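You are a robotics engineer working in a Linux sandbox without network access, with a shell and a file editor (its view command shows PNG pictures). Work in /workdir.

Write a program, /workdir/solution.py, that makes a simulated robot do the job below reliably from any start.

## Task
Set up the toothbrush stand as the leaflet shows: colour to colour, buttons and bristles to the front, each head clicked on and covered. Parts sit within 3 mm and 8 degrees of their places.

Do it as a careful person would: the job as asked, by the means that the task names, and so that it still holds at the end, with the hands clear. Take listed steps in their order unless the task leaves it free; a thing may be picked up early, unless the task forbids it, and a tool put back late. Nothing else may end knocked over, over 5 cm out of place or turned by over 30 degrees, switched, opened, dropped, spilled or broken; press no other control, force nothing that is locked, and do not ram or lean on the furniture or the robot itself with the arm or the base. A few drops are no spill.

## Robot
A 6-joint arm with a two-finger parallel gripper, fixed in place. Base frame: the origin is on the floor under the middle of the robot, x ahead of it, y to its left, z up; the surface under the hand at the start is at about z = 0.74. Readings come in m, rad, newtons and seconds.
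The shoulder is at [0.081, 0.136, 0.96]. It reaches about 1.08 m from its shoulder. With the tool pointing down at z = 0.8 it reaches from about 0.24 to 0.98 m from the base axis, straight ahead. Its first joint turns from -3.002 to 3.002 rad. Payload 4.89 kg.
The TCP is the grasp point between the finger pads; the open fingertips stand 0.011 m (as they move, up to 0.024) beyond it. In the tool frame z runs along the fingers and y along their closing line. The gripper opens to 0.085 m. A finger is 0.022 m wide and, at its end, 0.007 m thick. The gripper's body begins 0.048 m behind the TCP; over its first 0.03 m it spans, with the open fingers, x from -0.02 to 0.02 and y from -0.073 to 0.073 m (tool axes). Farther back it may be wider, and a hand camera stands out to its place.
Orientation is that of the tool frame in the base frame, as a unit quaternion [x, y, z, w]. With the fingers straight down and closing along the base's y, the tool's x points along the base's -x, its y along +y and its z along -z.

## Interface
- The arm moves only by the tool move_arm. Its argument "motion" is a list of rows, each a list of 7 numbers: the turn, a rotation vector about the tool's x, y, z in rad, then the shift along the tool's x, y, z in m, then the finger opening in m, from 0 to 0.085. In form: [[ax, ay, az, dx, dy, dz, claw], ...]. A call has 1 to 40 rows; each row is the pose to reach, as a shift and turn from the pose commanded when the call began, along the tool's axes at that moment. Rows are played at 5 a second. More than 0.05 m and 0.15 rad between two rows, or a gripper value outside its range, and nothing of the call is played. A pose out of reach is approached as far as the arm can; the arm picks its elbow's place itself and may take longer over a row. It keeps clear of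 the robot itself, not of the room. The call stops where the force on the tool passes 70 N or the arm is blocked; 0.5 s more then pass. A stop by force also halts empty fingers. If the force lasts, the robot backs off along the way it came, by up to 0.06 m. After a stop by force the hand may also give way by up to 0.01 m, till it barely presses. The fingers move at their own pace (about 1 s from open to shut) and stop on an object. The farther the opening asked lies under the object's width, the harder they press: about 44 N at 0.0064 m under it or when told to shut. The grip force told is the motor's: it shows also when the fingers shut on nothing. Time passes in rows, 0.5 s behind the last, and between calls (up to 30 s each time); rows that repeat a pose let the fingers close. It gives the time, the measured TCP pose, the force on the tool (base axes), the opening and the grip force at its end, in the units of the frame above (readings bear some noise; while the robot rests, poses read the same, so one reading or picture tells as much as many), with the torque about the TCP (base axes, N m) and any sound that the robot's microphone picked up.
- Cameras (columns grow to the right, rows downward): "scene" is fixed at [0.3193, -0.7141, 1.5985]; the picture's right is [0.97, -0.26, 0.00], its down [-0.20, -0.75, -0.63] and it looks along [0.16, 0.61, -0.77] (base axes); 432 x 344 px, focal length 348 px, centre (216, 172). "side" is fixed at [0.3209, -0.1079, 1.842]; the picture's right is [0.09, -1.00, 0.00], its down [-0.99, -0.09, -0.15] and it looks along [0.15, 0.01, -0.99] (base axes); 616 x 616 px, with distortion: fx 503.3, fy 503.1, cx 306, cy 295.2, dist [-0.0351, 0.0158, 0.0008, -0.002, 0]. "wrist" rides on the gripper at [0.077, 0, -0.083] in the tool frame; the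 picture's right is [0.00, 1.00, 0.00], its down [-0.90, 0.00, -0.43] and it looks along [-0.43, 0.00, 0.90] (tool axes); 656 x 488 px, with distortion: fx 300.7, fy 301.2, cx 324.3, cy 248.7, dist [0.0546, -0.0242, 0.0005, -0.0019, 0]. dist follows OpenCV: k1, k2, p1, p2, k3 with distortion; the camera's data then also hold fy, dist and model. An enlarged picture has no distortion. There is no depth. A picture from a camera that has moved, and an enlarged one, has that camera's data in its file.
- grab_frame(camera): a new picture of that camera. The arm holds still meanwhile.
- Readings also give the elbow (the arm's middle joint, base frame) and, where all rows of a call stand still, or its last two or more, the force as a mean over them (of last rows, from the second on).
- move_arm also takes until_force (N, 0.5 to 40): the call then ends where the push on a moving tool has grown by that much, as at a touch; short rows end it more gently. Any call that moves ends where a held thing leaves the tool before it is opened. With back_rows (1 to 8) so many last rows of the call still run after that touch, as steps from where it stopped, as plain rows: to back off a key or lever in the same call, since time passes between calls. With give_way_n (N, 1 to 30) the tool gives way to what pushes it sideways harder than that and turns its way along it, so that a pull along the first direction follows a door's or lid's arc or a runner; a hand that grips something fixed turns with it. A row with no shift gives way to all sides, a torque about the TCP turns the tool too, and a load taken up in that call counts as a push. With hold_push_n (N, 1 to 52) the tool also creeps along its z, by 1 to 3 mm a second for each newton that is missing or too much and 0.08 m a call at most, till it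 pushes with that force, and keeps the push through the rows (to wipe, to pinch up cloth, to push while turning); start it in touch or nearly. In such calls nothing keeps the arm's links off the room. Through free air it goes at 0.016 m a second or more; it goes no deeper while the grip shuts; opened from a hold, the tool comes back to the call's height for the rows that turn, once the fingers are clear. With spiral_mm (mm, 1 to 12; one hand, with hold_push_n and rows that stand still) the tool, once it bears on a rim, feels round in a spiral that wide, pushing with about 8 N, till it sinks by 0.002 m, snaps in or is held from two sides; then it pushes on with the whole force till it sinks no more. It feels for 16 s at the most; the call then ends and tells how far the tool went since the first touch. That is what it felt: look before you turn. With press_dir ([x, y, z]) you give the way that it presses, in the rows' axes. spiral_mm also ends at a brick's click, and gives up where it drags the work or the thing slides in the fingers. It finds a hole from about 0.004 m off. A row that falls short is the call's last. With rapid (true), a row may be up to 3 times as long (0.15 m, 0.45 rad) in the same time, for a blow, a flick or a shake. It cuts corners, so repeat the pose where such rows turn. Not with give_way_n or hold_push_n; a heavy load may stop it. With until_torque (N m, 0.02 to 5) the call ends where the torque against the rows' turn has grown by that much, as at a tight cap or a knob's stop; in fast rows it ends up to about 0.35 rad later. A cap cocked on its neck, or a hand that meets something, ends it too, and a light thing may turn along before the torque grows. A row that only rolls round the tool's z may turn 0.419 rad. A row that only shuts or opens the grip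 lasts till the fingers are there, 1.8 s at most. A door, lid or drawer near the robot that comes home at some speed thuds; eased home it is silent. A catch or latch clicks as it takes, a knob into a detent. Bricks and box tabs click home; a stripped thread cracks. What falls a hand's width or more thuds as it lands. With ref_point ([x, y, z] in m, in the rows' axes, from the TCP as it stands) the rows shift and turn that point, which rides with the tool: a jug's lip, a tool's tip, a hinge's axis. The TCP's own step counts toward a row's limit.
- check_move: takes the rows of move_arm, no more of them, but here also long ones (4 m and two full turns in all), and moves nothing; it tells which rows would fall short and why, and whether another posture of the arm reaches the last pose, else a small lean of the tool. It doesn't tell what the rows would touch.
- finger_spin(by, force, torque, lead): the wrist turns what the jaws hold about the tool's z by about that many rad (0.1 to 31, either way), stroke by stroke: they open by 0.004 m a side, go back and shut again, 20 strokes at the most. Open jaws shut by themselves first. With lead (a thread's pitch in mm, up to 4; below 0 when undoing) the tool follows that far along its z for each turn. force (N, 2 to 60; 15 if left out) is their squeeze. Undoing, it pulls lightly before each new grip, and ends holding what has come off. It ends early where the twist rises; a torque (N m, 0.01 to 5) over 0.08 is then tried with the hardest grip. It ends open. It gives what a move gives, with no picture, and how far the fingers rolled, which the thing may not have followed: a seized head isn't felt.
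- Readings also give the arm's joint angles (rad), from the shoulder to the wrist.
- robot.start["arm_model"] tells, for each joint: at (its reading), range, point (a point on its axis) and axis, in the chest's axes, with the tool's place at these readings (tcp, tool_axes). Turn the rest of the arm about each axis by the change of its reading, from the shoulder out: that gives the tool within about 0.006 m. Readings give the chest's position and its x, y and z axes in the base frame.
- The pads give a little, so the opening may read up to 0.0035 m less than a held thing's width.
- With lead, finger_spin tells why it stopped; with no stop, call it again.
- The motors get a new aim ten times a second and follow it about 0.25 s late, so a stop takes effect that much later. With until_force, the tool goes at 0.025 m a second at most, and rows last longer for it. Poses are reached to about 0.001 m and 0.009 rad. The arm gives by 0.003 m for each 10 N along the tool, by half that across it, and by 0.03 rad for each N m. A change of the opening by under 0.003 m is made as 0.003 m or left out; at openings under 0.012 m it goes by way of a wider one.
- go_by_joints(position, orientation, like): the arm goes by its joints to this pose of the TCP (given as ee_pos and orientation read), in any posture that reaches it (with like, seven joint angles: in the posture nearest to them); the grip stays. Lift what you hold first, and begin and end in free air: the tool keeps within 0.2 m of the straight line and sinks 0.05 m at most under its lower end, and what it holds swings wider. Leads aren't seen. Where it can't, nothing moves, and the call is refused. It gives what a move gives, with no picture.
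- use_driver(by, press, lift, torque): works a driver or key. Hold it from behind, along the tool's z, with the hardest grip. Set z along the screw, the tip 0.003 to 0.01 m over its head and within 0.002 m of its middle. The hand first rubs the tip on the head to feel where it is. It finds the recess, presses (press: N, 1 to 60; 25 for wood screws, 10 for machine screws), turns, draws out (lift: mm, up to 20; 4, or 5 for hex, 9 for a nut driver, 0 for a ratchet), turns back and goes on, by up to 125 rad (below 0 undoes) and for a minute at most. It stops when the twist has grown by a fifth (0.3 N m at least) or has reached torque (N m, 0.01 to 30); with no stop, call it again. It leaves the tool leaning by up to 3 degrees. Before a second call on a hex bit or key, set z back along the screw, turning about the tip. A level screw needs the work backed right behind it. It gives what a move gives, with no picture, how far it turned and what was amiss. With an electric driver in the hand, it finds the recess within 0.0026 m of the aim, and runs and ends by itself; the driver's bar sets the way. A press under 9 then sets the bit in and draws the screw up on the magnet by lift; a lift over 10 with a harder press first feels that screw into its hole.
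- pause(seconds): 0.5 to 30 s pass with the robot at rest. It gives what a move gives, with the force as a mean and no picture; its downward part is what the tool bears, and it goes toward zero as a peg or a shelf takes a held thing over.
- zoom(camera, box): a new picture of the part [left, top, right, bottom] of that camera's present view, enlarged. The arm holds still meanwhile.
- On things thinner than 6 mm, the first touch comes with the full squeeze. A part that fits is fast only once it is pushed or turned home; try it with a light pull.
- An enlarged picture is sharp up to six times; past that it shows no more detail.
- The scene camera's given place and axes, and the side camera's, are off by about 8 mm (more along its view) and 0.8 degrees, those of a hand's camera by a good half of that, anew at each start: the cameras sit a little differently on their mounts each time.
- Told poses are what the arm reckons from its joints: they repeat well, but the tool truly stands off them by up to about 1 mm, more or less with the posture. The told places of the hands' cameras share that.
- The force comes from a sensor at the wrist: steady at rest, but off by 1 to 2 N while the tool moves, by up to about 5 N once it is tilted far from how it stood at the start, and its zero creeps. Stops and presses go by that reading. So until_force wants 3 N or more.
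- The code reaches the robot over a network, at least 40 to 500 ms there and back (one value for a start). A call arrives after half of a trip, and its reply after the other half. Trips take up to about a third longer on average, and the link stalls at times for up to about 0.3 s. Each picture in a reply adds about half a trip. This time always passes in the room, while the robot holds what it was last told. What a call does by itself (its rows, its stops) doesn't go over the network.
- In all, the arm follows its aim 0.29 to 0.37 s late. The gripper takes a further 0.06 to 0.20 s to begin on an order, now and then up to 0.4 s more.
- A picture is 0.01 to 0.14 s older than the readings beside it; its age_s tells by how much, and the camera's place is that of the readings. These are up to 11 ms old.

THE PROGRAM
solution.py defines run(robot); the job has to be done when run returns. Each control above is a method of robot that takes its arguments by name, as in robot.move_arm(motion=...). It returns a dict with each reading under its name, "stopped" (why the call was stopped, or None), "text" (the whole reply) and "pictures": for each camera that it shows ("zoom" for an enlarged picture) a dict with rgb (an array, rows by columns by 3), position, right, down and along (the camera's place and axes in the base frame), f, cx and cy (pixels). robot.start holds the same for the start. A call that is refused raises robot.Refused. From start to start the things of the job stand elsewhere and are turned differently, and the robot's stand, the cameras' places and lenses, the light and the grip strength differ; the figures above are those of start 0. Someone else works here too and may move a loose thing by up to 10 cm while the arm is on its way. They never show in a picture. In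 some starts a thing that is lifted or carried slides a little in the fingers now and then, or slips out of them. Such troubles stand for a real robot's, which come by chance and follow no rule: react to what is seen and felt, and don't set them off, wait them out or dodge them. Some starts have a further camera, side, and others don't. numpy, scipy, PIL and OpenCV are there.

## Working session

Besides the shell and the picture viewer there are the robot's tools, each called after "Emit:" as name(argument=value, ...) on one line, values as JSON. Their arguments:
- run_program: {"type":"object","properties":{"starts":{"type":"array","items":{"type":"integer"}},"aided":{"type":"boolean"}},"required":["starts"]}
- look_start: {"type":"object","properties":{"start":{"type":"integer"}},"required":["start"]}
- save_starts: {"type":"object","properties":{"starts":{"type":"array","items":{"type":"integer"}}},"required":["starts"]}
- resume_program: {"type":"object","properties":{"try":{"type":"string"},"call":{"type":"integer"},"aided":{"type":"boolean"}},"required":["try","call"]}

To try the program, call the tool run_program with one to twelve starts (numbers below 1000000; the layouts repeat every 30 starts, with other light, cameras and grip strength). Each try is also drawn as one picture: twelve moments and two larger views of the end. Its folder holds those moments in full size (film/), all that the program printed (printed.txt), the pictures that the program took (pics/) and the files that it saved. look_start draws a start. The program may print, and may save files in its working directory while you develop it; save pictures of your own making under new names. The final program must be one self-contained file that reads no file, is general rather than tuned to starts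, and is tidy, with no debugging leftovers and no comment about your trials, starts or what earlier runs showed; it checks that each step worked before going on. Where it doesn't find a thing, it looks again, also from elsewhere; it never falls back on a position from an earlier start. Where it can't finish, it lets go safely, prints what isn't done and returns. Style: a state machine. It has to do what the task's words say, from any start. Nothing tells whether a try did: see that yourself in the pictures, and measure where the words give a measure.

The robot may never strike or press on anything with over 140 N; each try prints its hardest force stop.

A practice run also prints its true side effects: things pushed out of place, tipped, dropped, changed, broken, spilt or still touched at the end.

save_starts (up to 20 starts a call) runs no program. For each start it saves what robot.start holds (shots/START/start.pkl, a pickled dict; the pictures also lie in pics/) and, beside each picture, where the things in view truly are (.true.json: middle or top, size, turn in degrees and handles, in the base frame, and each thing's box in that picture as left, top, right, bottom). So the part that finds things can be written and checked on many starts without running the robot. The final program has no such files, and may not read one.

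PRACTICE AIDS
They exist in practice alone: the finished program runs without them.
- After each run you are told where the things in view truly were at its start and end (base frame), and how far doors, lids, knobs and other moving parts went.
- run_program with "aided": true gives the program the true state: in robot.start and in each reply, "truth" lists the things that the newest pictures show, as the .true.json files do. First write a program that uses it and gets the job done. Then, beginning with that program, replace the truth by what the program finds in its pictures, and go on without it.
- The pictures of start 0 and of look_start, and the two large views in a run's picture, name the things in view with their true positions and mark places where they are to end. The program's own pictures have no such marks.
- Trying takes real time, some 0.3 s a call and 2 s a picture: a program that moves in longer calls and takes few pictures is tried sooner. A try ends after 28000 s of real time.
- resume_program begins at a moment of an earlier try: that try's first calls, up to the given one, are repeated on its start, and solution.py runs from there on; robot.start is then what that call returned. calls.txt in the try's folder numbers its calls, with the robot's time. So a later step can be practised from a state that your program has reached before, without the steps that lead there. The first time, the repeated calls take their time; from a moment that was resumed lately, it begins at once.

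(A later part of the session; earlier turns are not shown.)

```bash
cd /workdir && cat dev/p3_arm.py dev/p4_world.py
```

```text
# ------------------------------------------------------------------ the arm

class Trouble(Exception):
    """A step didn't work as planned."""


def tool_axes(azimuth, tilt=0.0):
    """Fingers down and leaning by tilt towards azimuth, which is where the camera looks."""
    return about_z(azimuth) @ rotation([0, -tilt, 0]) @ np.diag([-1.0, 1.0, -1.0])


def azimuth_of(tool):
    return heading(tool.R[:, 1]) - np.pi / 2


class Linkage:
    """The arm's links in its elbow-up posture."""
    LEAST_SPAN, ROLL_LIMIT = 0.21, 2.92

    def __init__(self, start):
        model = start["arm_model"]
        point, axis, tcp = (np.array(model[k], float) for k in ("point", "axis", "tcp"))
        side = axis[1]
        self.base = np.array(start["chest position"]) + [point[0][0], point[0][1], point[1][2]]
        self.upper, self.fore = (np.linalg.norm(np.cross(point[b] - point[a], side)) for a, b in ((1, 3), (3, 4)))
        self.offset = (point[5] - point[0]) @ side
        self.wrist = abs((point[6] - point[5]) @ axis[5])
        self.hand = abs((tcp - point[5]) @ axis[6])

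    def solve(self, tool):
        """The first joint's angle, the last one's, the span of the two long links, and the wrist's points."""
        x, _, z = tool.R.T
        centre = tool.t - self.hand * z
        away = centre - self.base
        pan = heading(away) - np.arcsin(min(self.offset / np.hypot(*away[:2]), 1))
        side = about_z(pan)[:, 1]
        ahead = unit(np.cross(z, side))
        corner = centre - self.wrist * ahead
        end = corner - self.offset * side
        roll = np.arctan2(z @ np.cross(x, ahead), -x @ ahead)
        return pan, roll, np.linalg.norm(end - self.base), (centre, corner, end, side)

    def reaches(self, tool):
        _, roll, span, _ = self.solve(tool)
        return abs(roll) < self.ROLL_LIMIT and self.LEAST_SPAN < span < self.upper + self.fore - 0.008

    def ceiling(self, tool):
        """The greatest height at which the tool can stand over this place."""
        end = self.solve(tool)[3][2] - self.base
        room = (self.upper + self.fore - 0.009) ** 2 - end[0] ** 2 - end[1] ** 2
        return tool.t[2] - end[2] + np.sqrt(room) if room > 0 else -np.inf

    def undersides(self, tool):
        """Points on the lower halves of the wrist's housings and the forearm."""
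        _, _, span, (centre, corner, end, side) = self.solve(tool)
        along = unit(end - self.base)
        k = (self.upper ** 2 - self.fore ** 2 + span ** 2) / (2 * span)
        elbow = self.base + k * along + np.sqrt(max(self.upper ** 2 - k * k, 0)) * np.cross(along, side)
        back = unit(corner - centre)
        spine = np.vstack([np.linspace(centre - 0.015 * back, corner + 0.02 * back, 6),
                           np.linspace(corner + 0.015 * side, end - 0.02 * side, 7), np.linspace(end, elbow, 12)])
        shell = np.vstack([ring(-0.046, 0, count=1), ring(-0.033, 0.033, count=6), ring(0, 0.046, count=6)])
        return (spine[:, None] + shell).reshape(-1, 3)

    def between(self, a, b, count):
        """Poses from a to b, rolling the way round that the last joint allows."""
        ends = []
        for tool in (a, b):
            pan, roll = self.solve(tool)[:2]
            ends.append(pan - roll + wrap(azimuth_of(tool) - pan + roll))
        first = about_z(-ends[0]) @ a.R
        rest = turn_of(first.T @ about_z(-ends[1]) @ b.R)
        count = max(count, int(abs(ends[1] - ends[0]) / 0.25) + 2)
        return [Pose(a.t + s * (b.t - a.t), about_z(ends[0] + s * (ends[1] - ends[0])) @ first @ rotation(s * rest))
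                for s in np.linspace(0, 1, count)]


class Obstacles:
    """Upright blocks with rounded corners: rows of x, y, yaw, half length, half width, radius, top, play.

    play is the room left round a block on the way past, as a loose thing may have been moved.
    """

    def __init__(self, rows):
        self.rows = np.array(rows, float).reshape(-1, 8)

    def gaps(self, points, reach):
        """Level distances from the points to the blocks near them, and those blocks."""
        rows, middle = self.rows, points[:, :2].mean(0)
        spread = np.linalg.norm(points[:, :2] - middle, axis=1).max()
        rows = rows[np.linalg.norm(rows[:, :2] - middle, axis=1) < spread + reach + rows[:, 3:6].sum(1)]
        dx, dy = points[:, :1] - rows[:, 0], points[:, 1:2] - rows[:, 1]
        c, s = np.cos(rows[:, 2]), np.sin(rows[:, 2])
        u, v = abs(c * dx + s * dy) - rows[:, 3], abs(c * dy - s * dx) - rows[:, 4]
        return np.hypot(np.maximum(u, 0), np.maximum(v, 0)) + np.minimum(np.maximum(u, v), 0) - rows[:, 5], rows

    def clearance(self, points, most=0.03):
        """The least distance from the points to any block; below 0 inside one."""
        gap, rows = self.gaps(points, most)
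        over = points[:, 2:] - rows[:, 6]
        distance = np.hypot(np.maximum(gap, 0), np.maximum(over, 0)) + np.minimum(np.maximum(gap, over), 0)
        return float(distance.min(initial=most))

    def rise(self, points, room, wary=False):
        """How far the points have to rise to clear all blocks by room (below 0: may sink)."""
        gap, rows = self.gaps(points, room + 0.12 * wary)
        near = gap < room + rows[:, 7] * wary
        return float((rows[:, 6] + room - points[:, 2:])[near].max(initial=-1))


def blocks_of(part, play=0.1):
    """Obstacle rows for a part."""
    pose, sections = part.pose, part.shape.sections
    if part.lying:
        x, y, _ = pose(part.shape.middle)
        r = part.shape.radius
        length = (SHAFT_TOP + 0.022 if part.kind == "handle" else part.shape.height) / 2
        return [(x, y, heading(pose.R[:, 2]), length, r, 0, pose(part.shape.middle)[2] + r, play)]
    steps = {"handle": [(.014, .014, .118), (.0125, .0125, HANDLE_TOP), (.005, .005, SHAFT_TOP)],
             "tube": [(.019, .016, .04), (.021, .012, .07), (.0225, .008, .095), (.023, .005, .12)],
             "head": [(.008, .008, HEAD_TOP)]}.get(part.kind, [(part.shape.radius,) * 2 + (sections[-1, 0],)])
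    if part.period and not part.yaw_known:
        steps = [(a, a, z) for a, _, z in steps]
    return [(*pose([0, 0, z])[:2], pose.yaw, a - b, 0, b, pose([0, 0, z])[2], play) for a, b, z in steps]


class Arm:
    """Moves the tool through base-frame poses and takes pictures."""
    OPEN = 0.085

    def __init__(self, robot):
        self.robot, self.reply = robot, robot.start
        self.links, self.rig = Linkage(robot.start), Rig(robot.start)
        self.asked = self.OPEN

    @property
    def pose(self):
        return Pose(self.reply["ee_pos"], Rotation.from_quat(self.reply["orientation"]).as_matrix())

    @property
    def opening(self):
        return self.reply["grip_width"]

    @property
    def push(self):
        """The upward force on the tool."""
        return self.reply["force"][2]

    @property
    def clicked(self):
        heard = self.reply["text"].partition("heard:")[2]
        return "snap" in heard or "click" in heard

    def play(self, poses, origin=None, **options):
        """One call through those poses. Returns why it was stopped, or None."""
        back = (origin or self.pose).inverse()
        rows = [[*map(float, turn_of((back @ p).R)), *map(float, (back @ p).t), float(self.asked)] for p in poses]
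        self.reply = self.robot.move_arm(motion=rows, **options)
        dbg('   play', len(rows), options or '', np.round(self.reply["ee_pos"], 4), 'F', self.reply["force"], 'w', self.opening, 'g', self.reply["gripper_force"], (self.reply["stopped"] or '')[:70], self.reply["text"].partition("heard:")[2][:40])
        return self.reply["stopped"]

    def follow(self, poses, step=0.04, **options):
        """Goes through the poses in rows of that length at most. Returns why it was stopped, or None."""
        path = [self.pose] + list(poses)
        costs = [max(np.linalg.norm(b.t - a.t) / step, np.linalg.norm(turn_of(a.R.T @ b.R)) / 0.11, 1e-6)
                 for a, b in zip(path, path[1:])]
        marks, rows = np.r_[0, np.cumsum(costs)], []
        for at in np.linspace(0, marks[-1], int(np.ceil(marks[-1])) + 1)[1:]:
            k = min(np.searchsorted(marks, at) - 1, len(costs) - 1)
            a, b, s = path[k], path[k + 1], (at - marks[k]) / costs[k]
            rows.append(Pose(a.t + s * (b.t - a.t), a.R @ rotation(s * turn_of(a.R.T @ b.R))))
        while rows:
            origin, count = self.pose, 1
            while count < min(len(rows), 38) and np.linalg.norm(turn_of(origin.R.T @ rows[count].R)) < 2.2:
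                count += 1
            stopped = self.play(rows[:count] + [rows[count - 1]] * (count == len(rows)), **options)
            if stopped:
                return stopped
            if np.linalg.norm(self.pose.t - rows[count - 1].t) > 0.007 and not options:
                return "out of reach"
            rows = rows[count:]
        return None

    def move(self, *poses, step=0.04):
        stopped = self.follow(poses, step)
        if stopped:
            raise Trouble(f"the arm was stopped: {stopped}")

    def rise(self, height, step=0.02):
        """Straight up by that much, or as far as the arm reaches."""
        here = self.pose
        self.move(here.at_height(max(min(here.t[2] + height, self.links.ceiling(here)), here.t[2])), step=step)

    def settle(self, goal, tolerance=0.0003):
        for _ in range(4):
            if np.linalg.norm(goal.t - self.pose.t) < tolerance and np.linalg.norm(turn_of(goal.R.T @ self.pose.R)) < 0.005:
                return
            self.move(goal, step=0.01)

    def set_opening(self, opening):
        self.asked = float(np.clip(opening, 0, self.OPEN))
        self.play([self.pose] * 2)

    def picture(self, points=None, margin=1.25):
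        """A wrist view: the whole of it, or enlarged round those points."""
        if points is None:
            picture = self.robot.grab_frame(camera="wrist")["pictures"]["wrist"]
        else:
            rig = self.rig
            q = (self.pose @ rig.mount()).inverse()(points)
            xy = q[:, :2] / np.maximum(q[:, 2:], 0.02)
            uv = np.clip(rig.f * xy + rig.centre, 0, rig.size)
            half = np.clip((np.ptp(uv, axis=0) * margin / rig.size).max(), 1 / 5.5, 1 / 1.1) * rig.size / 2
            middle = np.clip((uv.min(0) + uv.max(0)) / 2, half, rig.size - half)
            box = [int(round(x)) for x in (*(middle - half), *(middle + half))]
            picture = self.robot.zoom(camera="wrist", box=box)["pictures"]["zoom"]
        return View(picture, self.reply["ee_pos"], self.opening, self.rig)


# ------------------------------------------------------------------ what stands where

LEAST_MATCH = {"handle": 0.42, "cup": 0.3, "tube": 0.3, "floss": 0.2, "cover": 0.3, "head": 0.3}


class World:
    """The stand, the leaflet, the parts and their places, as last seen."""

    def __init__(self):
        self.parts, self.slots = make_parts(), make_slots()
        self.stand = self.leaflet = None
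        self.others, self.mistaken = [], []

    @property
    def table(self):
        return TABLE_Z if self.stand is None else self.stand.t[2]

    def place_of(self, slot):
        """Where the slot's part belongs: on the part under it as that was measured, else on the stand."""
        if slot.base and slot.base.part:
            under = slot.base.part.pose
            top = under([0, 0, slot.offset[2] - slot.base.offset[2]])
            return Pose(top, self.stand.R)
        return self.stand @ Pose(slot.offset)

    def move_stand(self, pose):
        for part in self.parts:
            if part.slot:
                part.pose = pose @ self.stand.inverse() @ part.pose
        self.stand = pose

    def known(self, without=()):
        return [p for p in self.parts if p.pose is not None and p not in without]

    def obstacles(self, without=()):
        rows = [(0.6, 0, 0, 2, 2, 0, self.table, 0)]
        for part in self.known(without) + self.others:
            rows += blocks_of(part, 0.02 if part.slot else 0.1)
        if self.stand is not None:
            rows.append((*self.stand.t[:2], self.stand.yaw, *STAND_HALF, 0, self.table + STAND_TOP, 0))
        if self.leaflet is not None:
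            for k in range(12):
                low, high = (leaflet_points([0], [v])[0] for v in (k / 12, (k + 1) / 12))
                middle = self.leaflet([0, low[1] + 0.1, 0])
                rows.append((*middle[:2], self.leaflet.yaw, LEAFLET_WIDTH / 2, 0.1, 0.006, self.table + high[2], 0))
        return Obstacles(rows)

    def mask(self, view, target, without=()):
        """Where the view isn't hidden by the hand or by parts that stand before that point."""
        def distance(point):
            return np.linalg.norm((point - view.camera.t)[:2])
        before = [p for p in self.known(without) if target is None or distance(p.pose.t) < distance(target) - 0.01]
        return view.hidden_by([s for p in before for s in solids_of(p)])

    def missing(self, view, near):
        """The loose parts round that point which the view should show and doesn't."""
        gone = []
        for part in self.known():
            if part.slot is None and np.linalg.norm((part.pose.t - near)[:2]) < 0.25:
                mask = self.mask(view, part.pose.t, [part])
                if view.lookup(view.project(part.pose(part.shape.skin)), mask).mean() > 0.7:
                    score = match(part.shape, part.pose, [view], grid(0.006, 0.003), [mask]).max()
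                    dbg('   there?', part.name, score)
                    if score < 0.12:
                        gone.append(part)
        return gone

    def is_free(self, part, pose, settled):
        """Whether the part can stand there: on no other thing, and not where a look has ruled it out."""
        middle = pose(part.shape.middle)
        room = part.shape.sections[0, 1] * 0.5
        if (abs(self.stand.inverse()(middle)[:2]) < STAND_HALF + room).all():
            return False
        if self.leaflet is not None:
            x, y, _ = self.leaflet.inverse()(middle)
            if abs(x) < LEAFLET_WIDTH / 2 and y > 0:
                return False
        taken = [(p.pose(p.shape.middle), p.shape.sections[0, 1] + room) for p in settled]
        taken += [(at, 0.012) for name, at in self.mistaken if name == part.name]
        return all(np.linalg.norm((middle - at)[:2]) > gap for at, gap in taken)

    def read(self, views):
        """Finds all loose parts anew, the large ones first, so that they explain their colours away."""
        plan = Plan(views, self.table)
        self.leaflet = find_leaflet(plan) or self.leaflet
        self.others = self.find_buckets(plan)
        settled = [p for p in self.parts if p.slot] + self.others
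        drawn = [self.stand(ring(STAND_TOP, RING_RADIUS + 0.002, count=12) + [x, RING_Y, 0]) for x in RING_X.values()]
        if self.leaflet is not None:
            drawn.append(self.leaflet(leaflet_points([-0.97, 0.97], [0.05, 1])))
        masks = [v.hidden_by(drawn + [s for p in settled for s in solids_of(p)]) for v in views]
        loose = [p for p in self.parts if p.slot is None]
        for name in dict.fromkeys(p.name for p in loose):
            alike = [p for p in loose if p.name == name]
            guesses = self.guesses(alike[0], plan, masks, settled)
            for part in alike:
                guesses = [(score, pose) for score, pose in guesses if self.is_free(part, pose, settled)]
                part.pose, part.yaw_known = guesses[0][1] if guesses else None, False
                if part.pose is not None:
                    settled.append(part)
                    for view, mask in zip(views, masks):
                        for solid in solids_of(part):
                            view.paint(mask, solid, 0)

    def find_buckets(self, plan):
        masks = [v.layers[..., -1] for v in plan.views]
        fits = [slide_to_match(BUCKET, upright(*xy, self.table), plan.views, 0.03) for xy in plan.standing(BUCKET, 0, 2)]
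        return [Part("bucket", BUCKET, pose=pose) for pose, score in fits
                if score > 0.35 and on_wood(pose, BUCKET.radius, plan.views, masks) > 0.2]

    def guesses(self, part, plan, masks, settled):
        """Likely poses of such a part, the best first."""
        shape, found = part.shape, []
        foot = RACK_TOP if part.kind == "head" else 0
        for xy in plan.standing(shape, foot, 24):
            pose = upright(*xy, self.table + foot)
            if not self.is_free(part, pose, settled) or on_wood(pose, shape.radius, plan.views, masks) < 0.3:
                continue
            if match(shape, pose, plan.views, grid(0.008, 0.008), masks).max() < 0.08:
                continue
            if part.kind == "tube":
                pose = max((upright(*pose.t, yaw) for yaw in rad(np.arange(0, 180, 20))),
                           key=lambda p: match(shape, p, plan.views, grid(0.008, 0.004), masks).max())
            pose, score = slide_to_match(shape, pose, plan.views, 0.012, masks)
            if score > LEAST_MATCH[part.kind]:
                found.append((score, pose))
        return sorted(found, key=lambda f: -f[0])


    def locate(self, part, view, reach, without=()):
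        """Fits a standing part, loose or in its place, to a close view."""
        shape, pose = part.shape, part.pose
        over = [p for p in self.parts if p.slot and p.slot.base and part.slot in (p.slot.base, p.slot.base.base)]
        mask = self.mask(view, pose.t, [part]) * view.hidden_by([s for p in over for s in solids_of(p)] + list(without))
        sunk = part.slot is not None and part.slot.base is None
        model = part_edges(shape, part.yaw_known, (part.slot.depth + 0.001 if sunk else 0, 1))
        if part.kind == "tube" and not part.yaw_known:
            pose = best_pose(model, shape, [pose.spun(a) for a in rad(np.arange(0, 180, 6))], view, grid(reach, 0.001), mask)
            reach = 0.002
        pose = best_pose(model, shape, [pose], view, grid(reach, 0.0007), mask)
        turn = 0.1 * (part.kind == ("handle" if part.yaw_known else "tube"))
        fit = fit_edges(model, pose, [view], [.002, .002, 0, 0, 0, turn], [mask])
        fit.colour, fit.mask = float(match(shape, fit.pose, [view], masks=[mask])[0]), mask
        dbg('   locate', part.name, 'moved', (fit.pose.t - part.pose.t)[:2] * 1000, 'at', fit.pose.t[:2], 'yaw %.1f' % np.degrees(fit.pose.yaw), 'share', fit.share, fit.count, 'colour', fit.colour)
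        return fit
```

```bash
cd /workdir && cat dev/p5_plan.py dev/p6_job.py
```

```text
# ------------------------------------------------------------------ planning

@dataclass
class Grip:
    """A way to hold a part: the TCP's height over its foot, its width there, how far under that the
    jaws are told to shut, their play on each side when open, and the tool's turns about the part."""
    height: float
    width: float
    squeeze: float
    play: float
    turns: tuple = tuple(range(0, 360, 15))
    cost: float = 0.0

    @property
    def opening(self):
        return self.width + 2 * self.play


# A handle is held low only where the pads keep off its button; a head and the tube by their flat sides.
GRIPS = {"cup": [Grip(.068, .0552, .004, .008)],
         "floss": [Grip(.049, .0356, .004, .006)],
         "tube": [Grip(.100, .0163, .0035, .007, (0, 180))],
         "handle": [Grip(.114, .028, .006, .005, (55, 70, 90, 110, 125, 235, 250, 270, 290, 305)),
                    Grip(.1265, .0274, .006, .005, cost=0.003)],
         "head": [Grip(.068, .0108, .0108, .005, (90, 270))],
         "cover": [Grip(.029, .0252, .004, .006)]}


@dataclass
class Grasp:
    """A grip and the part's pose in the tool's frame."""
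    grip: Grip
    held: Pose
    score: float = 0.0

    def tool(self, pose):
        return pose @ self.held.inverse()


class Planner:
    """Finds grasps, viewpoints and ways that keep the hand and the arm off everything."""
    AMPLE, LEAST = 0.012, 0.0015

    def __init__(self, arm, world):
        self.arm, self.links, self.world = arm, arm.links, world

    def body(self, tool, opening, load=()):
        return np.vstack([tool(hand_points(opening)), self.links.undersides(tool)] + [tool(s[::4]) for s in load])

    def floor(self, tool, opening, obstacles, load=(), room=0.025, wary=True):
        """The least height at which the tool is clear above all that is under it."""
        return tool.t[2] + obstacles.rise(self.body(tool, opening, load), room, wary)

    def route(self, start, goal, opening, obstacles, load=()):
        """Up over everything on the way, across, and down to goal; None if the arm doesn't reach so high."""
        path = self.links.between(start, goal, int(np.linalg.norm(goal.t - start.t) / 0.03) + 2)
        height = max([self.floor(p, opening, obstacles, load) for p in path] + [start.t[2], goal.t[2]])
        path = [p.at_height(min(height, self.links.ceiling(p))) for p in path]
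        for p in path:
            if not np.isfinite(p.t[2]) or p.t[2] < height and p.t[2] < self.floor(p, opening, obstacles, load, 0.006, False):
                return None
        return path + [goal]

    def room(self, tool, opening, obstacles):
        """How well the hand fits there: its clearance, less something where it can hardly rise."""
        if not self.links.reaches(tool):
            return -1.0
        headroom = self.links.ceiling(tool) - tool.t[2]
        roll = abs(self.links.solve(tool)[1])
        clearance = obstacles.clearance(self.body(tool, opening), self.AMPLE)
        if clearance < self.LEAST or headroom < 0.06:
            return -1.0
        return clearance - 0.05 * max(0.16 - headroom, 0) - 0.01 * max(roll - 2.7, 0) - 1e-4 * roll

    def sight(self, tool, points, obstacles):
        """How far the camera's lines of sight to those points keep off other things."""
        eye = (tool @ self.arm.rig.mount()).t
        return obstacles.clearance(np.vstack([np.linspace(p, eye, 24)[1:-4] for p in points]), self.AMPLE)

    def hover(self, grasp, pose):
        """The tool over the part, clear of it and of all round it."""
        tool = grasp.tool(pose)
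        height = max(self.floor(tool, grasp.grip.opening, self.world.obstacles()), tool.t[2] + 0.05)
        return tool.at_height(min(height, self.links.ceiling(tool)))

    def placing(self, part, grasp, place, obstacles):
        """The best of the part's like poses at that place: (room, pose)."""
        best = (-1.0, None)
        for spin in np.arange(0, 6.28, part.period or rad(15)):
            tool = grasp.tool(place.spun(spin))
            room = self.room(tool, grasp.grip.opening, obstacles)
            if room > best[0] and not part.period:
                room += 0.2 * (self.sight(tool.shifted(0.05 * UP), [place([0, 0, 0.03])], obstacles) - self.AMPLE)
            best = max(best, (room, place.spun(spin)), key=lambda b: b[0])
        return best

    def grasp(self, part, slot):
        """The grasp with the most room where the part stands and where it goes, or None."""
        obstacles, place = self.world.obstacles([part]), self.world.place_of(slot)
        marks = part.pose(np.outer([0.3, 1], part.shape.height * UP))
        best = None
        for tilt in (0, 15, 30, 45):
            options = []
            for grip in GRIPS[part.kind]:
                for turn, lean in product(grip.turns, {tilt, -tilt}):
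                    hand = Pose(grip.height * UP, tool_axes(rad(turn), rad(lean)))
                    cost = grip.cost + 1.5e-4 * tilt + 0.001 * (part.period > np.pi and turn > 180)
                    cost += 0.3 * (self.AMPLE - self.sight((part.pose @ hand).shifted(0.08 * UP), marks, obstacles))
                    room = self.room(part.pose @ hand, grip.opening, obstacles)
                    if room > -1:
                        options.append((room, cost, Grasp(grip, hand.inverse())))
            for room, cost, grasp in sorted(options, key=lambda o: o[1] - o[0]):
                if best and room - cost <= best.score + 0.001:
                    break
                there, pose = self.placing(part, grasp, place, obstacles)
                grasp.score = min(room, there) - cost
                if there > -1 and (best is None or grasp.score > best.score) and self.route(
                        grasp.tool(part.pose), grasp.tool(pose), grasp.grip.width, obstacles, solids_of(part, grasp.held)):
                    best = grasp
            if best and best.score > 0.008 - 1.5e-4 * (tilt + 15):
                break
        return best

    def viewpoint(self, target, azimuth, tilt, distance, obstacles):
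        """The tool with its camera aimed at target, from that far or as much farther as is safe; or None."""
        axes, mount = tool_axes(azimuth, tilt), self.arm.rig.mount()
        sight = axes @ mount.R[:, 2]
        tool = Pose(target - distance * sight - axes @ mount.t, axes)
        for _ in range(6):
            short = self.floor(tool, self.arm.asked, obstacles) - tool.t[2]
            if short < 0.001:
                return tool if self.links.reaches(tool) and self.links.ceiling(tool) > tool.t[2] + 0.02 else None
            tool = tool.shifted(sight / sight[2] * short)
        return None

    def vantage(self, part, azimuth):
        """A viewpoint near that azimuth from which nothing hides the part, or None."""
        everything, others = self.world.obstacles(), self.world.obstacles([part])
        marks = part.pose(np.outer([0.3, 0.6, 1], part.shape.height * UP))
        options = []
        for turn, tilt in product((0, 20, -20, 40, -40), (12, 0, -10)):
            tool = self.viewpoint(marks[1], azimuth + rad(turn), rad(tilt), 0.2, everything)
            if tool is not None:
                options.append((self.sight(tool, marks, others) - 1e-4 * (abs(turn) - tilt), tool))
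        return max(options, key=lambda o: o[0])[1] if options else None


# ------------------------------------------------------------------ the job

class State(Enum):
    SURVEY = auto()      # look over the table and find everything
    CALIBRATE = auto()   # measure the stand and the camera's mount
    CHOOSE = auto()      # the next place of the leaflet and a part for it
    INSPECT = auto()     # find which way the part is turned
    APPROACH = auto()    # go over it and see that all is still where it was
    GRASP = auto()
    CARRY = auto()
    AIM = auto()         # measure the part in the fingers and the place under it
    INSERT = auto()
    CLICK = auto()       # push a head home
    RELEASE = auto()
    VERIFY = auto()      # see that the part sits as it should
    RECOVER = auto()
    FINISH = auto()
    DONE = auto()


# Survey stops: distance and bearing of the TCP, the tool's turn from the bearing and its tilt (degrees).
SURVEYS = (((.46, -10, 0, 0), (.46, -48, 0, 0), (.70, -42, 0, -5), (.72, -24, 0, -5), (.72, -4, 0, -5), (.70, 20, 0, -5),
            (.46, 32, 0, 0)),)
MOST_TRIES = 5


class Job:
    """The state machine. Each state is the method of its name, which returns the next state."""

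    def __init__(self, robot):
        self.arm, self.world = Arm(robot), World()
        self.planner = Planner(self.arm, self.world)
        self.slot = self.part = self.plan = self.place = self.views = None
        self.holding = self.calibrated = self.fresh = False
        self.surveys = self.misses = 0

    def run(self):
        state = State.SURVEY
        while state is not State.DONE:
            dbg('==', state.name, self.slot and self.slot.name, 't', self.arm.reply["clock"])
            try:
                state = getattr(self, state.name.lower())()
            except Trouble as trouble:
                print(f"{state.name.lower()}: {trouble}")
                dbg('!! TROUBLE', state.name, trouble)
                state = State.DONE if state in (State.RECOVER, State.FINISH) else State.RECOVER

    # ---- moving and looking

    @property
    def carried(self):
        """The pose of the part in the fingers."""
        return self.arm.pose @ self.plan.held

    def travel(self, goal):
        load = solids_of(self.part, self.plan.held) if self.holding else ()
        obstacles = self.world.obstacles([self.part] if self.holding else [])
        path = self.planner.route(self.arm.pose, goal, self.arm.asked, obstacles, load)
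        if path is None:
            raise Trouble("there is no clear way")
        self.arm.move(*path)

    def sweep(self, stops):
        views = []
        for distance, bearing, turn, tilt in stops:
            place = about_z(rad(bearing)) @ [distance, 0, self.world.table + 0.34]
            self.travel(Pose(place, tool_axes(rad(bearing + turn), rad(tilt))))
            views.append(self.arm.picture())
        return views

    def look_at(self, part, reach):
        """An enlarged view of a standing part, and its fit."""
        corners = part.pose(box(*[(-part.shape.radius - reach, part.shape.radius + reach)] * 2, (0, part.shape.height)))
        view = self.arm.picture(corners, 1.1)
        return view, self.world.locate(part, view, reach)

    def read_front(self, part, view, fit):
        """Takes over the fit; returns whether the view shows which way the part is turned."""
        part.pose = fit.pose
        if part.kind == "tube":
            return True
        yaw, clear = (button_yaw if part.kind == "handle" else tuft_yaw)(part, part.pose, [view], [fit.mask])
        turned = part.pose.spun(yaw - part.pose.yaw)
        dbg('   front', np.degrees(wrap(yaw)), clear, faces(turned, FRONT, view))
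        if clear > 0.3:
            part.pose = turned
        if clear < 0.3 or faces(turned, FRONT, view) < 0.62:
            return False
        part.yaw_known = True
        part.pose = self.world.locate(part, view, 0.001).pose
        return True

    # ---- states

    def survey(self):
        arm, world = self.arm, self.world
        if self.surveys > 12:
            return State.FINISH
        arm.asked = arm.OPEN
        self.views = self.sweep(SURVEYS[self.surveys % len(SURVEYS)])
        self.surveys += 1
        if not self.calibrated:
            arm.rig.white = wood_white_point(self.views)
            for view in self.views:
                view.refresh()
            world.stand = find_stand(Plan(self.views, world.table))
            if world.stand is None:
                return State.SURVEY
        world.read(self.views)
        self.fresh = True
        return State.CHOOSE if self.calibrated else State.CALIBRATE

    def calibrate(self):
        arm, world = self.arm, self.world
        corners = world.stand(box(*zip(-STAND_HALF, STAND_HALF), [STAND_TOP]))
        close = []
        for turn, tilt in ((0, 20), (0, -22), (70, 0), (140, -10), (-70, 0), (-140, -10), (-30, 10), (30, -10)):
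            tool = self.planner.viewpoint(corners.mean(0), heading(world.stand.t) + rad(turn), rad(tilt), 0.31, world.obstacles())
            if tool is not None:
                self.travel(tool)
                close.append(arm.picture(corners, 1.15))
                if abs(turn) > 60:
                    self.views.append(arm.picture())
        result = calibrate(arm.rig, world.stand, close)
        dbg('calibrated', len(close), result and (result[0].t, np.degrees(result[0].yaw), result[1]), arm.rig.correction)
        if result is None or result[1] > 0.0005:
            arm.rig.correction = np.zeros(6)
            return State.SURVEY
        world.stand, self.calibrated = result[0], True
        white = white_point(world.stand, close)
        arm.rig.white = arm.rig.white if white is None else white
        for view in self.views:
            view.refresh()
        world.read(self.views)
        return State.CHOOSE

    def choose(self):
        world = self.world
        self.slot = next((s for s in world.slots if not s.done and s.tries < MOST_TRIES and (not s.base or s.base.done)), None)
        if self.slot is None:
            return State.FINISH
        self.slot.tries += 1
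        fitting = [p for p in world.known() if p.slot is None and p.kind == self.slot.kind and p.colour in ("", self.slot.colour)]
        if not fitting:
            return State.SURVEY
        self.part = min(fitting, key=lambda p: np.linalg.norm(p.pose.t - world.stand.t))
        return State.INSPECT if self.part.period and not self.part.yaw_known else State.APPROACH

    def inspect(self):
        part = self.part
        azimuth = heading(part.pose.t)
        for step in (0, 120, 120, 60, 120, 120):
            azimuth += rad(step)
            tool = self.planner.vantage(part, azimuth)
            if tool is None:
                continue
            self.travel(tool)
            view, fit = self.look_at(part, 0.008)
            if not fit.good:
                raise Trouble(f"the {part.name} isn't where it was")
            before = fit.pose.yaw
            if self.read_front(part, view, fit):
                part.yaw_known = True
                return State.APPROACH
            if part.pose.yaw != before:
                azimuth = part.pose.yaw + np.pi / 2 - rad(120)
        raise Trouble(f"the front of the {part.name} can't be seen")

    def approach(self):
        arm, world, part = self.arm, self.world, self.part
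        self.plan = self.planner.grasp(part, self.slot)
        if self.plan is None:
            raise Trouble(f"there is no room to take the {part.name}")
        dbg('   plan', self.plan.grip.height, 'score', self.plan.score, 'az', np.degrees(wrap(azimuth_of(self.plan.tool(part.pose)))), 'tilt', 180 - np.degrees(self.plan.held.lean))
        arm.asked = self.plan.grip.opening
        self.travel(self.planner.hover(self.plan, part.pose))
        gone = world.missing(arm.picture(), part.pose.t)
        if gone and not self.fresh:
            raise Trouble(f"the {gone[0].name} isn't where it was")
        _, fit = self.look_at(part, 0.008)
        if not fit.good:
            raise Trouble(f"the {part.name} isn't where it was")
        shift, part.pose = np.linalg.norm(fit.pose.t - part.pose.t), fit.pose
        if part.period and shift > 0.003:
            part.yaw_known = False
            return State.INSPECT
        return State.GRASP

    def grasp(self):
        arm, part, grip = self.arm, self.part, self.plan.grip
        self.fresh = False
        tool = self.plan.tool(part.pose)
        over = tool.shifted((part.shape.height + 0.022 * (part.kind == "handle") - grip.height + 0.03) * UP)
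        arm.move(tool.at_height(arm.pose.t[2]), over, step=0.025)
        if arm.follow([tool], 0.005, until_force=5):
            raise Trouble(f"the fingers met something on the way to the {part.name}")
        arm.settle(tool, 0.0005)
        arm.set_opening(grip.width - grip.squeeze)
        if abs(arm.opening - grip.width) > 0.0025 or arm.reply["gripper_force"] < 2:
            raise Trouble(f"the fingers didn't shut on the {part.name}")
        held = arm.pose.inverse() @ part.pose
        self.plan.held = held.shifted([0, -held(grip.height * UP)[1], 0])
        self.holding = True
        return State.CARRY

    def carry(self):
        self.arm.rise(0.015, 0.008)
        _, self.place = self.planner.placing(self.part, self.plan, self.world.place_of(self.slot), self.world.obstacles([self.part]))
        if self.place is None:
            raise Trouble(f"there is no room to put the {self.part.name} in")
        self.travel(self.plan.tool(self.place).shifted((self.slot.depth + 0.022) * UP))
        self.misses = 0
        return State.AIM

    def aim(self):
        arm, world, part, slot = self.arm, self.world, self.part, self.slot
        if arm.opening < self.plan.grip.width - 0.0028:
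            raise Trouble(f"the {part.name} has slipped out")
        solids = solids_of(part, self.carried)
        around = self.place(ring(slot.depth, 0.06) if slot.base is None else box((-.02, .02), (-.02, .02), (-.07, 0)))
        view = arm.picture(np.vstack(solids + [around]), 1.1)
        fit = self.fit_held(view)
        if not fit.good:
            raise Trouble(f"the {part.name} doesn't show in the fingers")
        self.plan.held = arm.pose.inverse() @ fit.pose
        solids = solids_of(part, self.carried)
        if slot.base is None:
            mask = world.mask(view, None, [part]) * view.hidden_by(solids)
            fit = fit_edges(stand_edges, world.stand, [view], [.002, .002, 0, 0, 0, .003], [mask], (.002, .001, .0006), self.place.t)
            dbg('   stand', (fit.pose(slot.offset) - world.stand(slot.offset)) * 1000, fit.share, fit.count)
            target = fit.pose(slot.offset)
        else:
            fit = world.locate(slot.base.part, view, 0.002, solids)
            target = fit.pose([0, 0, slot.offset[2] - slot.base.offset[2]])
        if not fit.good:
            raise Trouble(f"the place for the {part.name} isn't where it was")
        self.place = Pose(target, self.place.R)
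        return State.INSERT

    def fit_held(self, view):
        part, tool, pose = self.part, self.arm.pose, self.carried
        model, mask = part_edges(part.shape, part.kind == "handle"), view.layers[..., -1]
        axes = np.c_[np.cross(tool.R[:, 1], pose.R[:, 2]), tool.R[:, 1], pose.R[:, 2]]
        fit = fit_edges(model, pose, [view], [.0006, .0004, .0015, .006, .012, 0], [mask], (.002, .001, .0006), tool.t, axes)
        dbg('   held', part.name, 'foot', (fit.pose.t - pose.t) @ axes * 1000, 'turn', np.degrees(turn_of(fit.pose.R @ pose.R.T) @ axes), 'share', fit.share, fit.count)
        return fit

    def insert(self):
        arm, slot = self.arm, self.slot
        goal = self.plan.tool(self.place)
        arm.settle(goal.shifted((slot.depth + 0.004) * UP), 0.0004)
        for force in (4, 9):
            touched = arm.follow([goal.shifted(-0.004 * UP)], 0.0025, until_force=force)
            left = self.carried.t[2] - self.place.t[2]
            dbg('   left', left * 1000, touched)
            if left > slot.depth - 0.003:
                break
            if slot.kind == "head":
                return State.CLICK
            if left < 0.0025:
                return State.RELEASE
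        self.misses += 1
        arm.move(goal.shifted((slot.depth + 0.022) * UP), step=0.01)
        if self.misses > 3:
            raise Trouble(f"the {self.part.name} doesn't go in")
        return State.AIM

    def click(self):
        arm = self.arm
        goal, rest = self.plan.tool(self.place), arm.push
        while arm.push - rest < 52 and self.carried.t[2] > self.place.t[2] - 0.012:
            arm.play([goal.at_height(arm.pose.t[2] - 0.003)] * 2)
            if arm.clicked:
                dbg('   clicked', (self.carried.t[2] - self.place.t[2]) * 1000)
                break
        for _ in range(6):
            if arm.push - rest < 4:
                break
            arm.play([arm.pose.shifted(min(0.0002 * (arm.push - rest), 0.005) * UP)] * 2)
        return State.RELEASE

    def release(self):
        arm, part = self.arm, self.part
        arm.set_opening(self.plan.grip.opening)
        self.holding = False
        part.pose, part.slot, self.slot.part = self.place, self.slot, part
        arm.rise(part.shape.height - self.plan.grip.height + 0.06)
        return State.VERIFY

    def verify(self):
        part, slot = self.part, self.slot
        view, fit = self.look_at(part, 0.003)
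        if fit.good and part.period:
            self.read_front(part, view, fit)
        elif fit.good:
            part.pose = fit.pose
        dbg('   VERIFY', slot.name, fit.good, (part.pose.t - self.world.place_of(slot).t) * 1000, np.degrees(wrap(part.pose.yaw - self.world.stand.yaw, part.period or 1e-9)))
        slot.done = True
        return State.CHOOSE

    def recover(self):
        arm = self.arm
        if self.holding and arm.opening > self.plan.grip.width - 0.0028:
            return State.DONE
        self.holding = False
        if self.plan is not None:
            arm.set_opening(self.plan.grip.opening)
        arm.rise(0.08)
        return State.SURVEY

    def finish(self):
        self.travel(Pose([0.45, 0, self.world.table + 0.36], tool_axes(0)))
        left = [s.name for s in self.world.slots if not s.done]
        print("Not done: " + ", ".join(left) if left else "The stand is set up.")
        return State.DONE


def run(robot):
    Job(robot).run()
```

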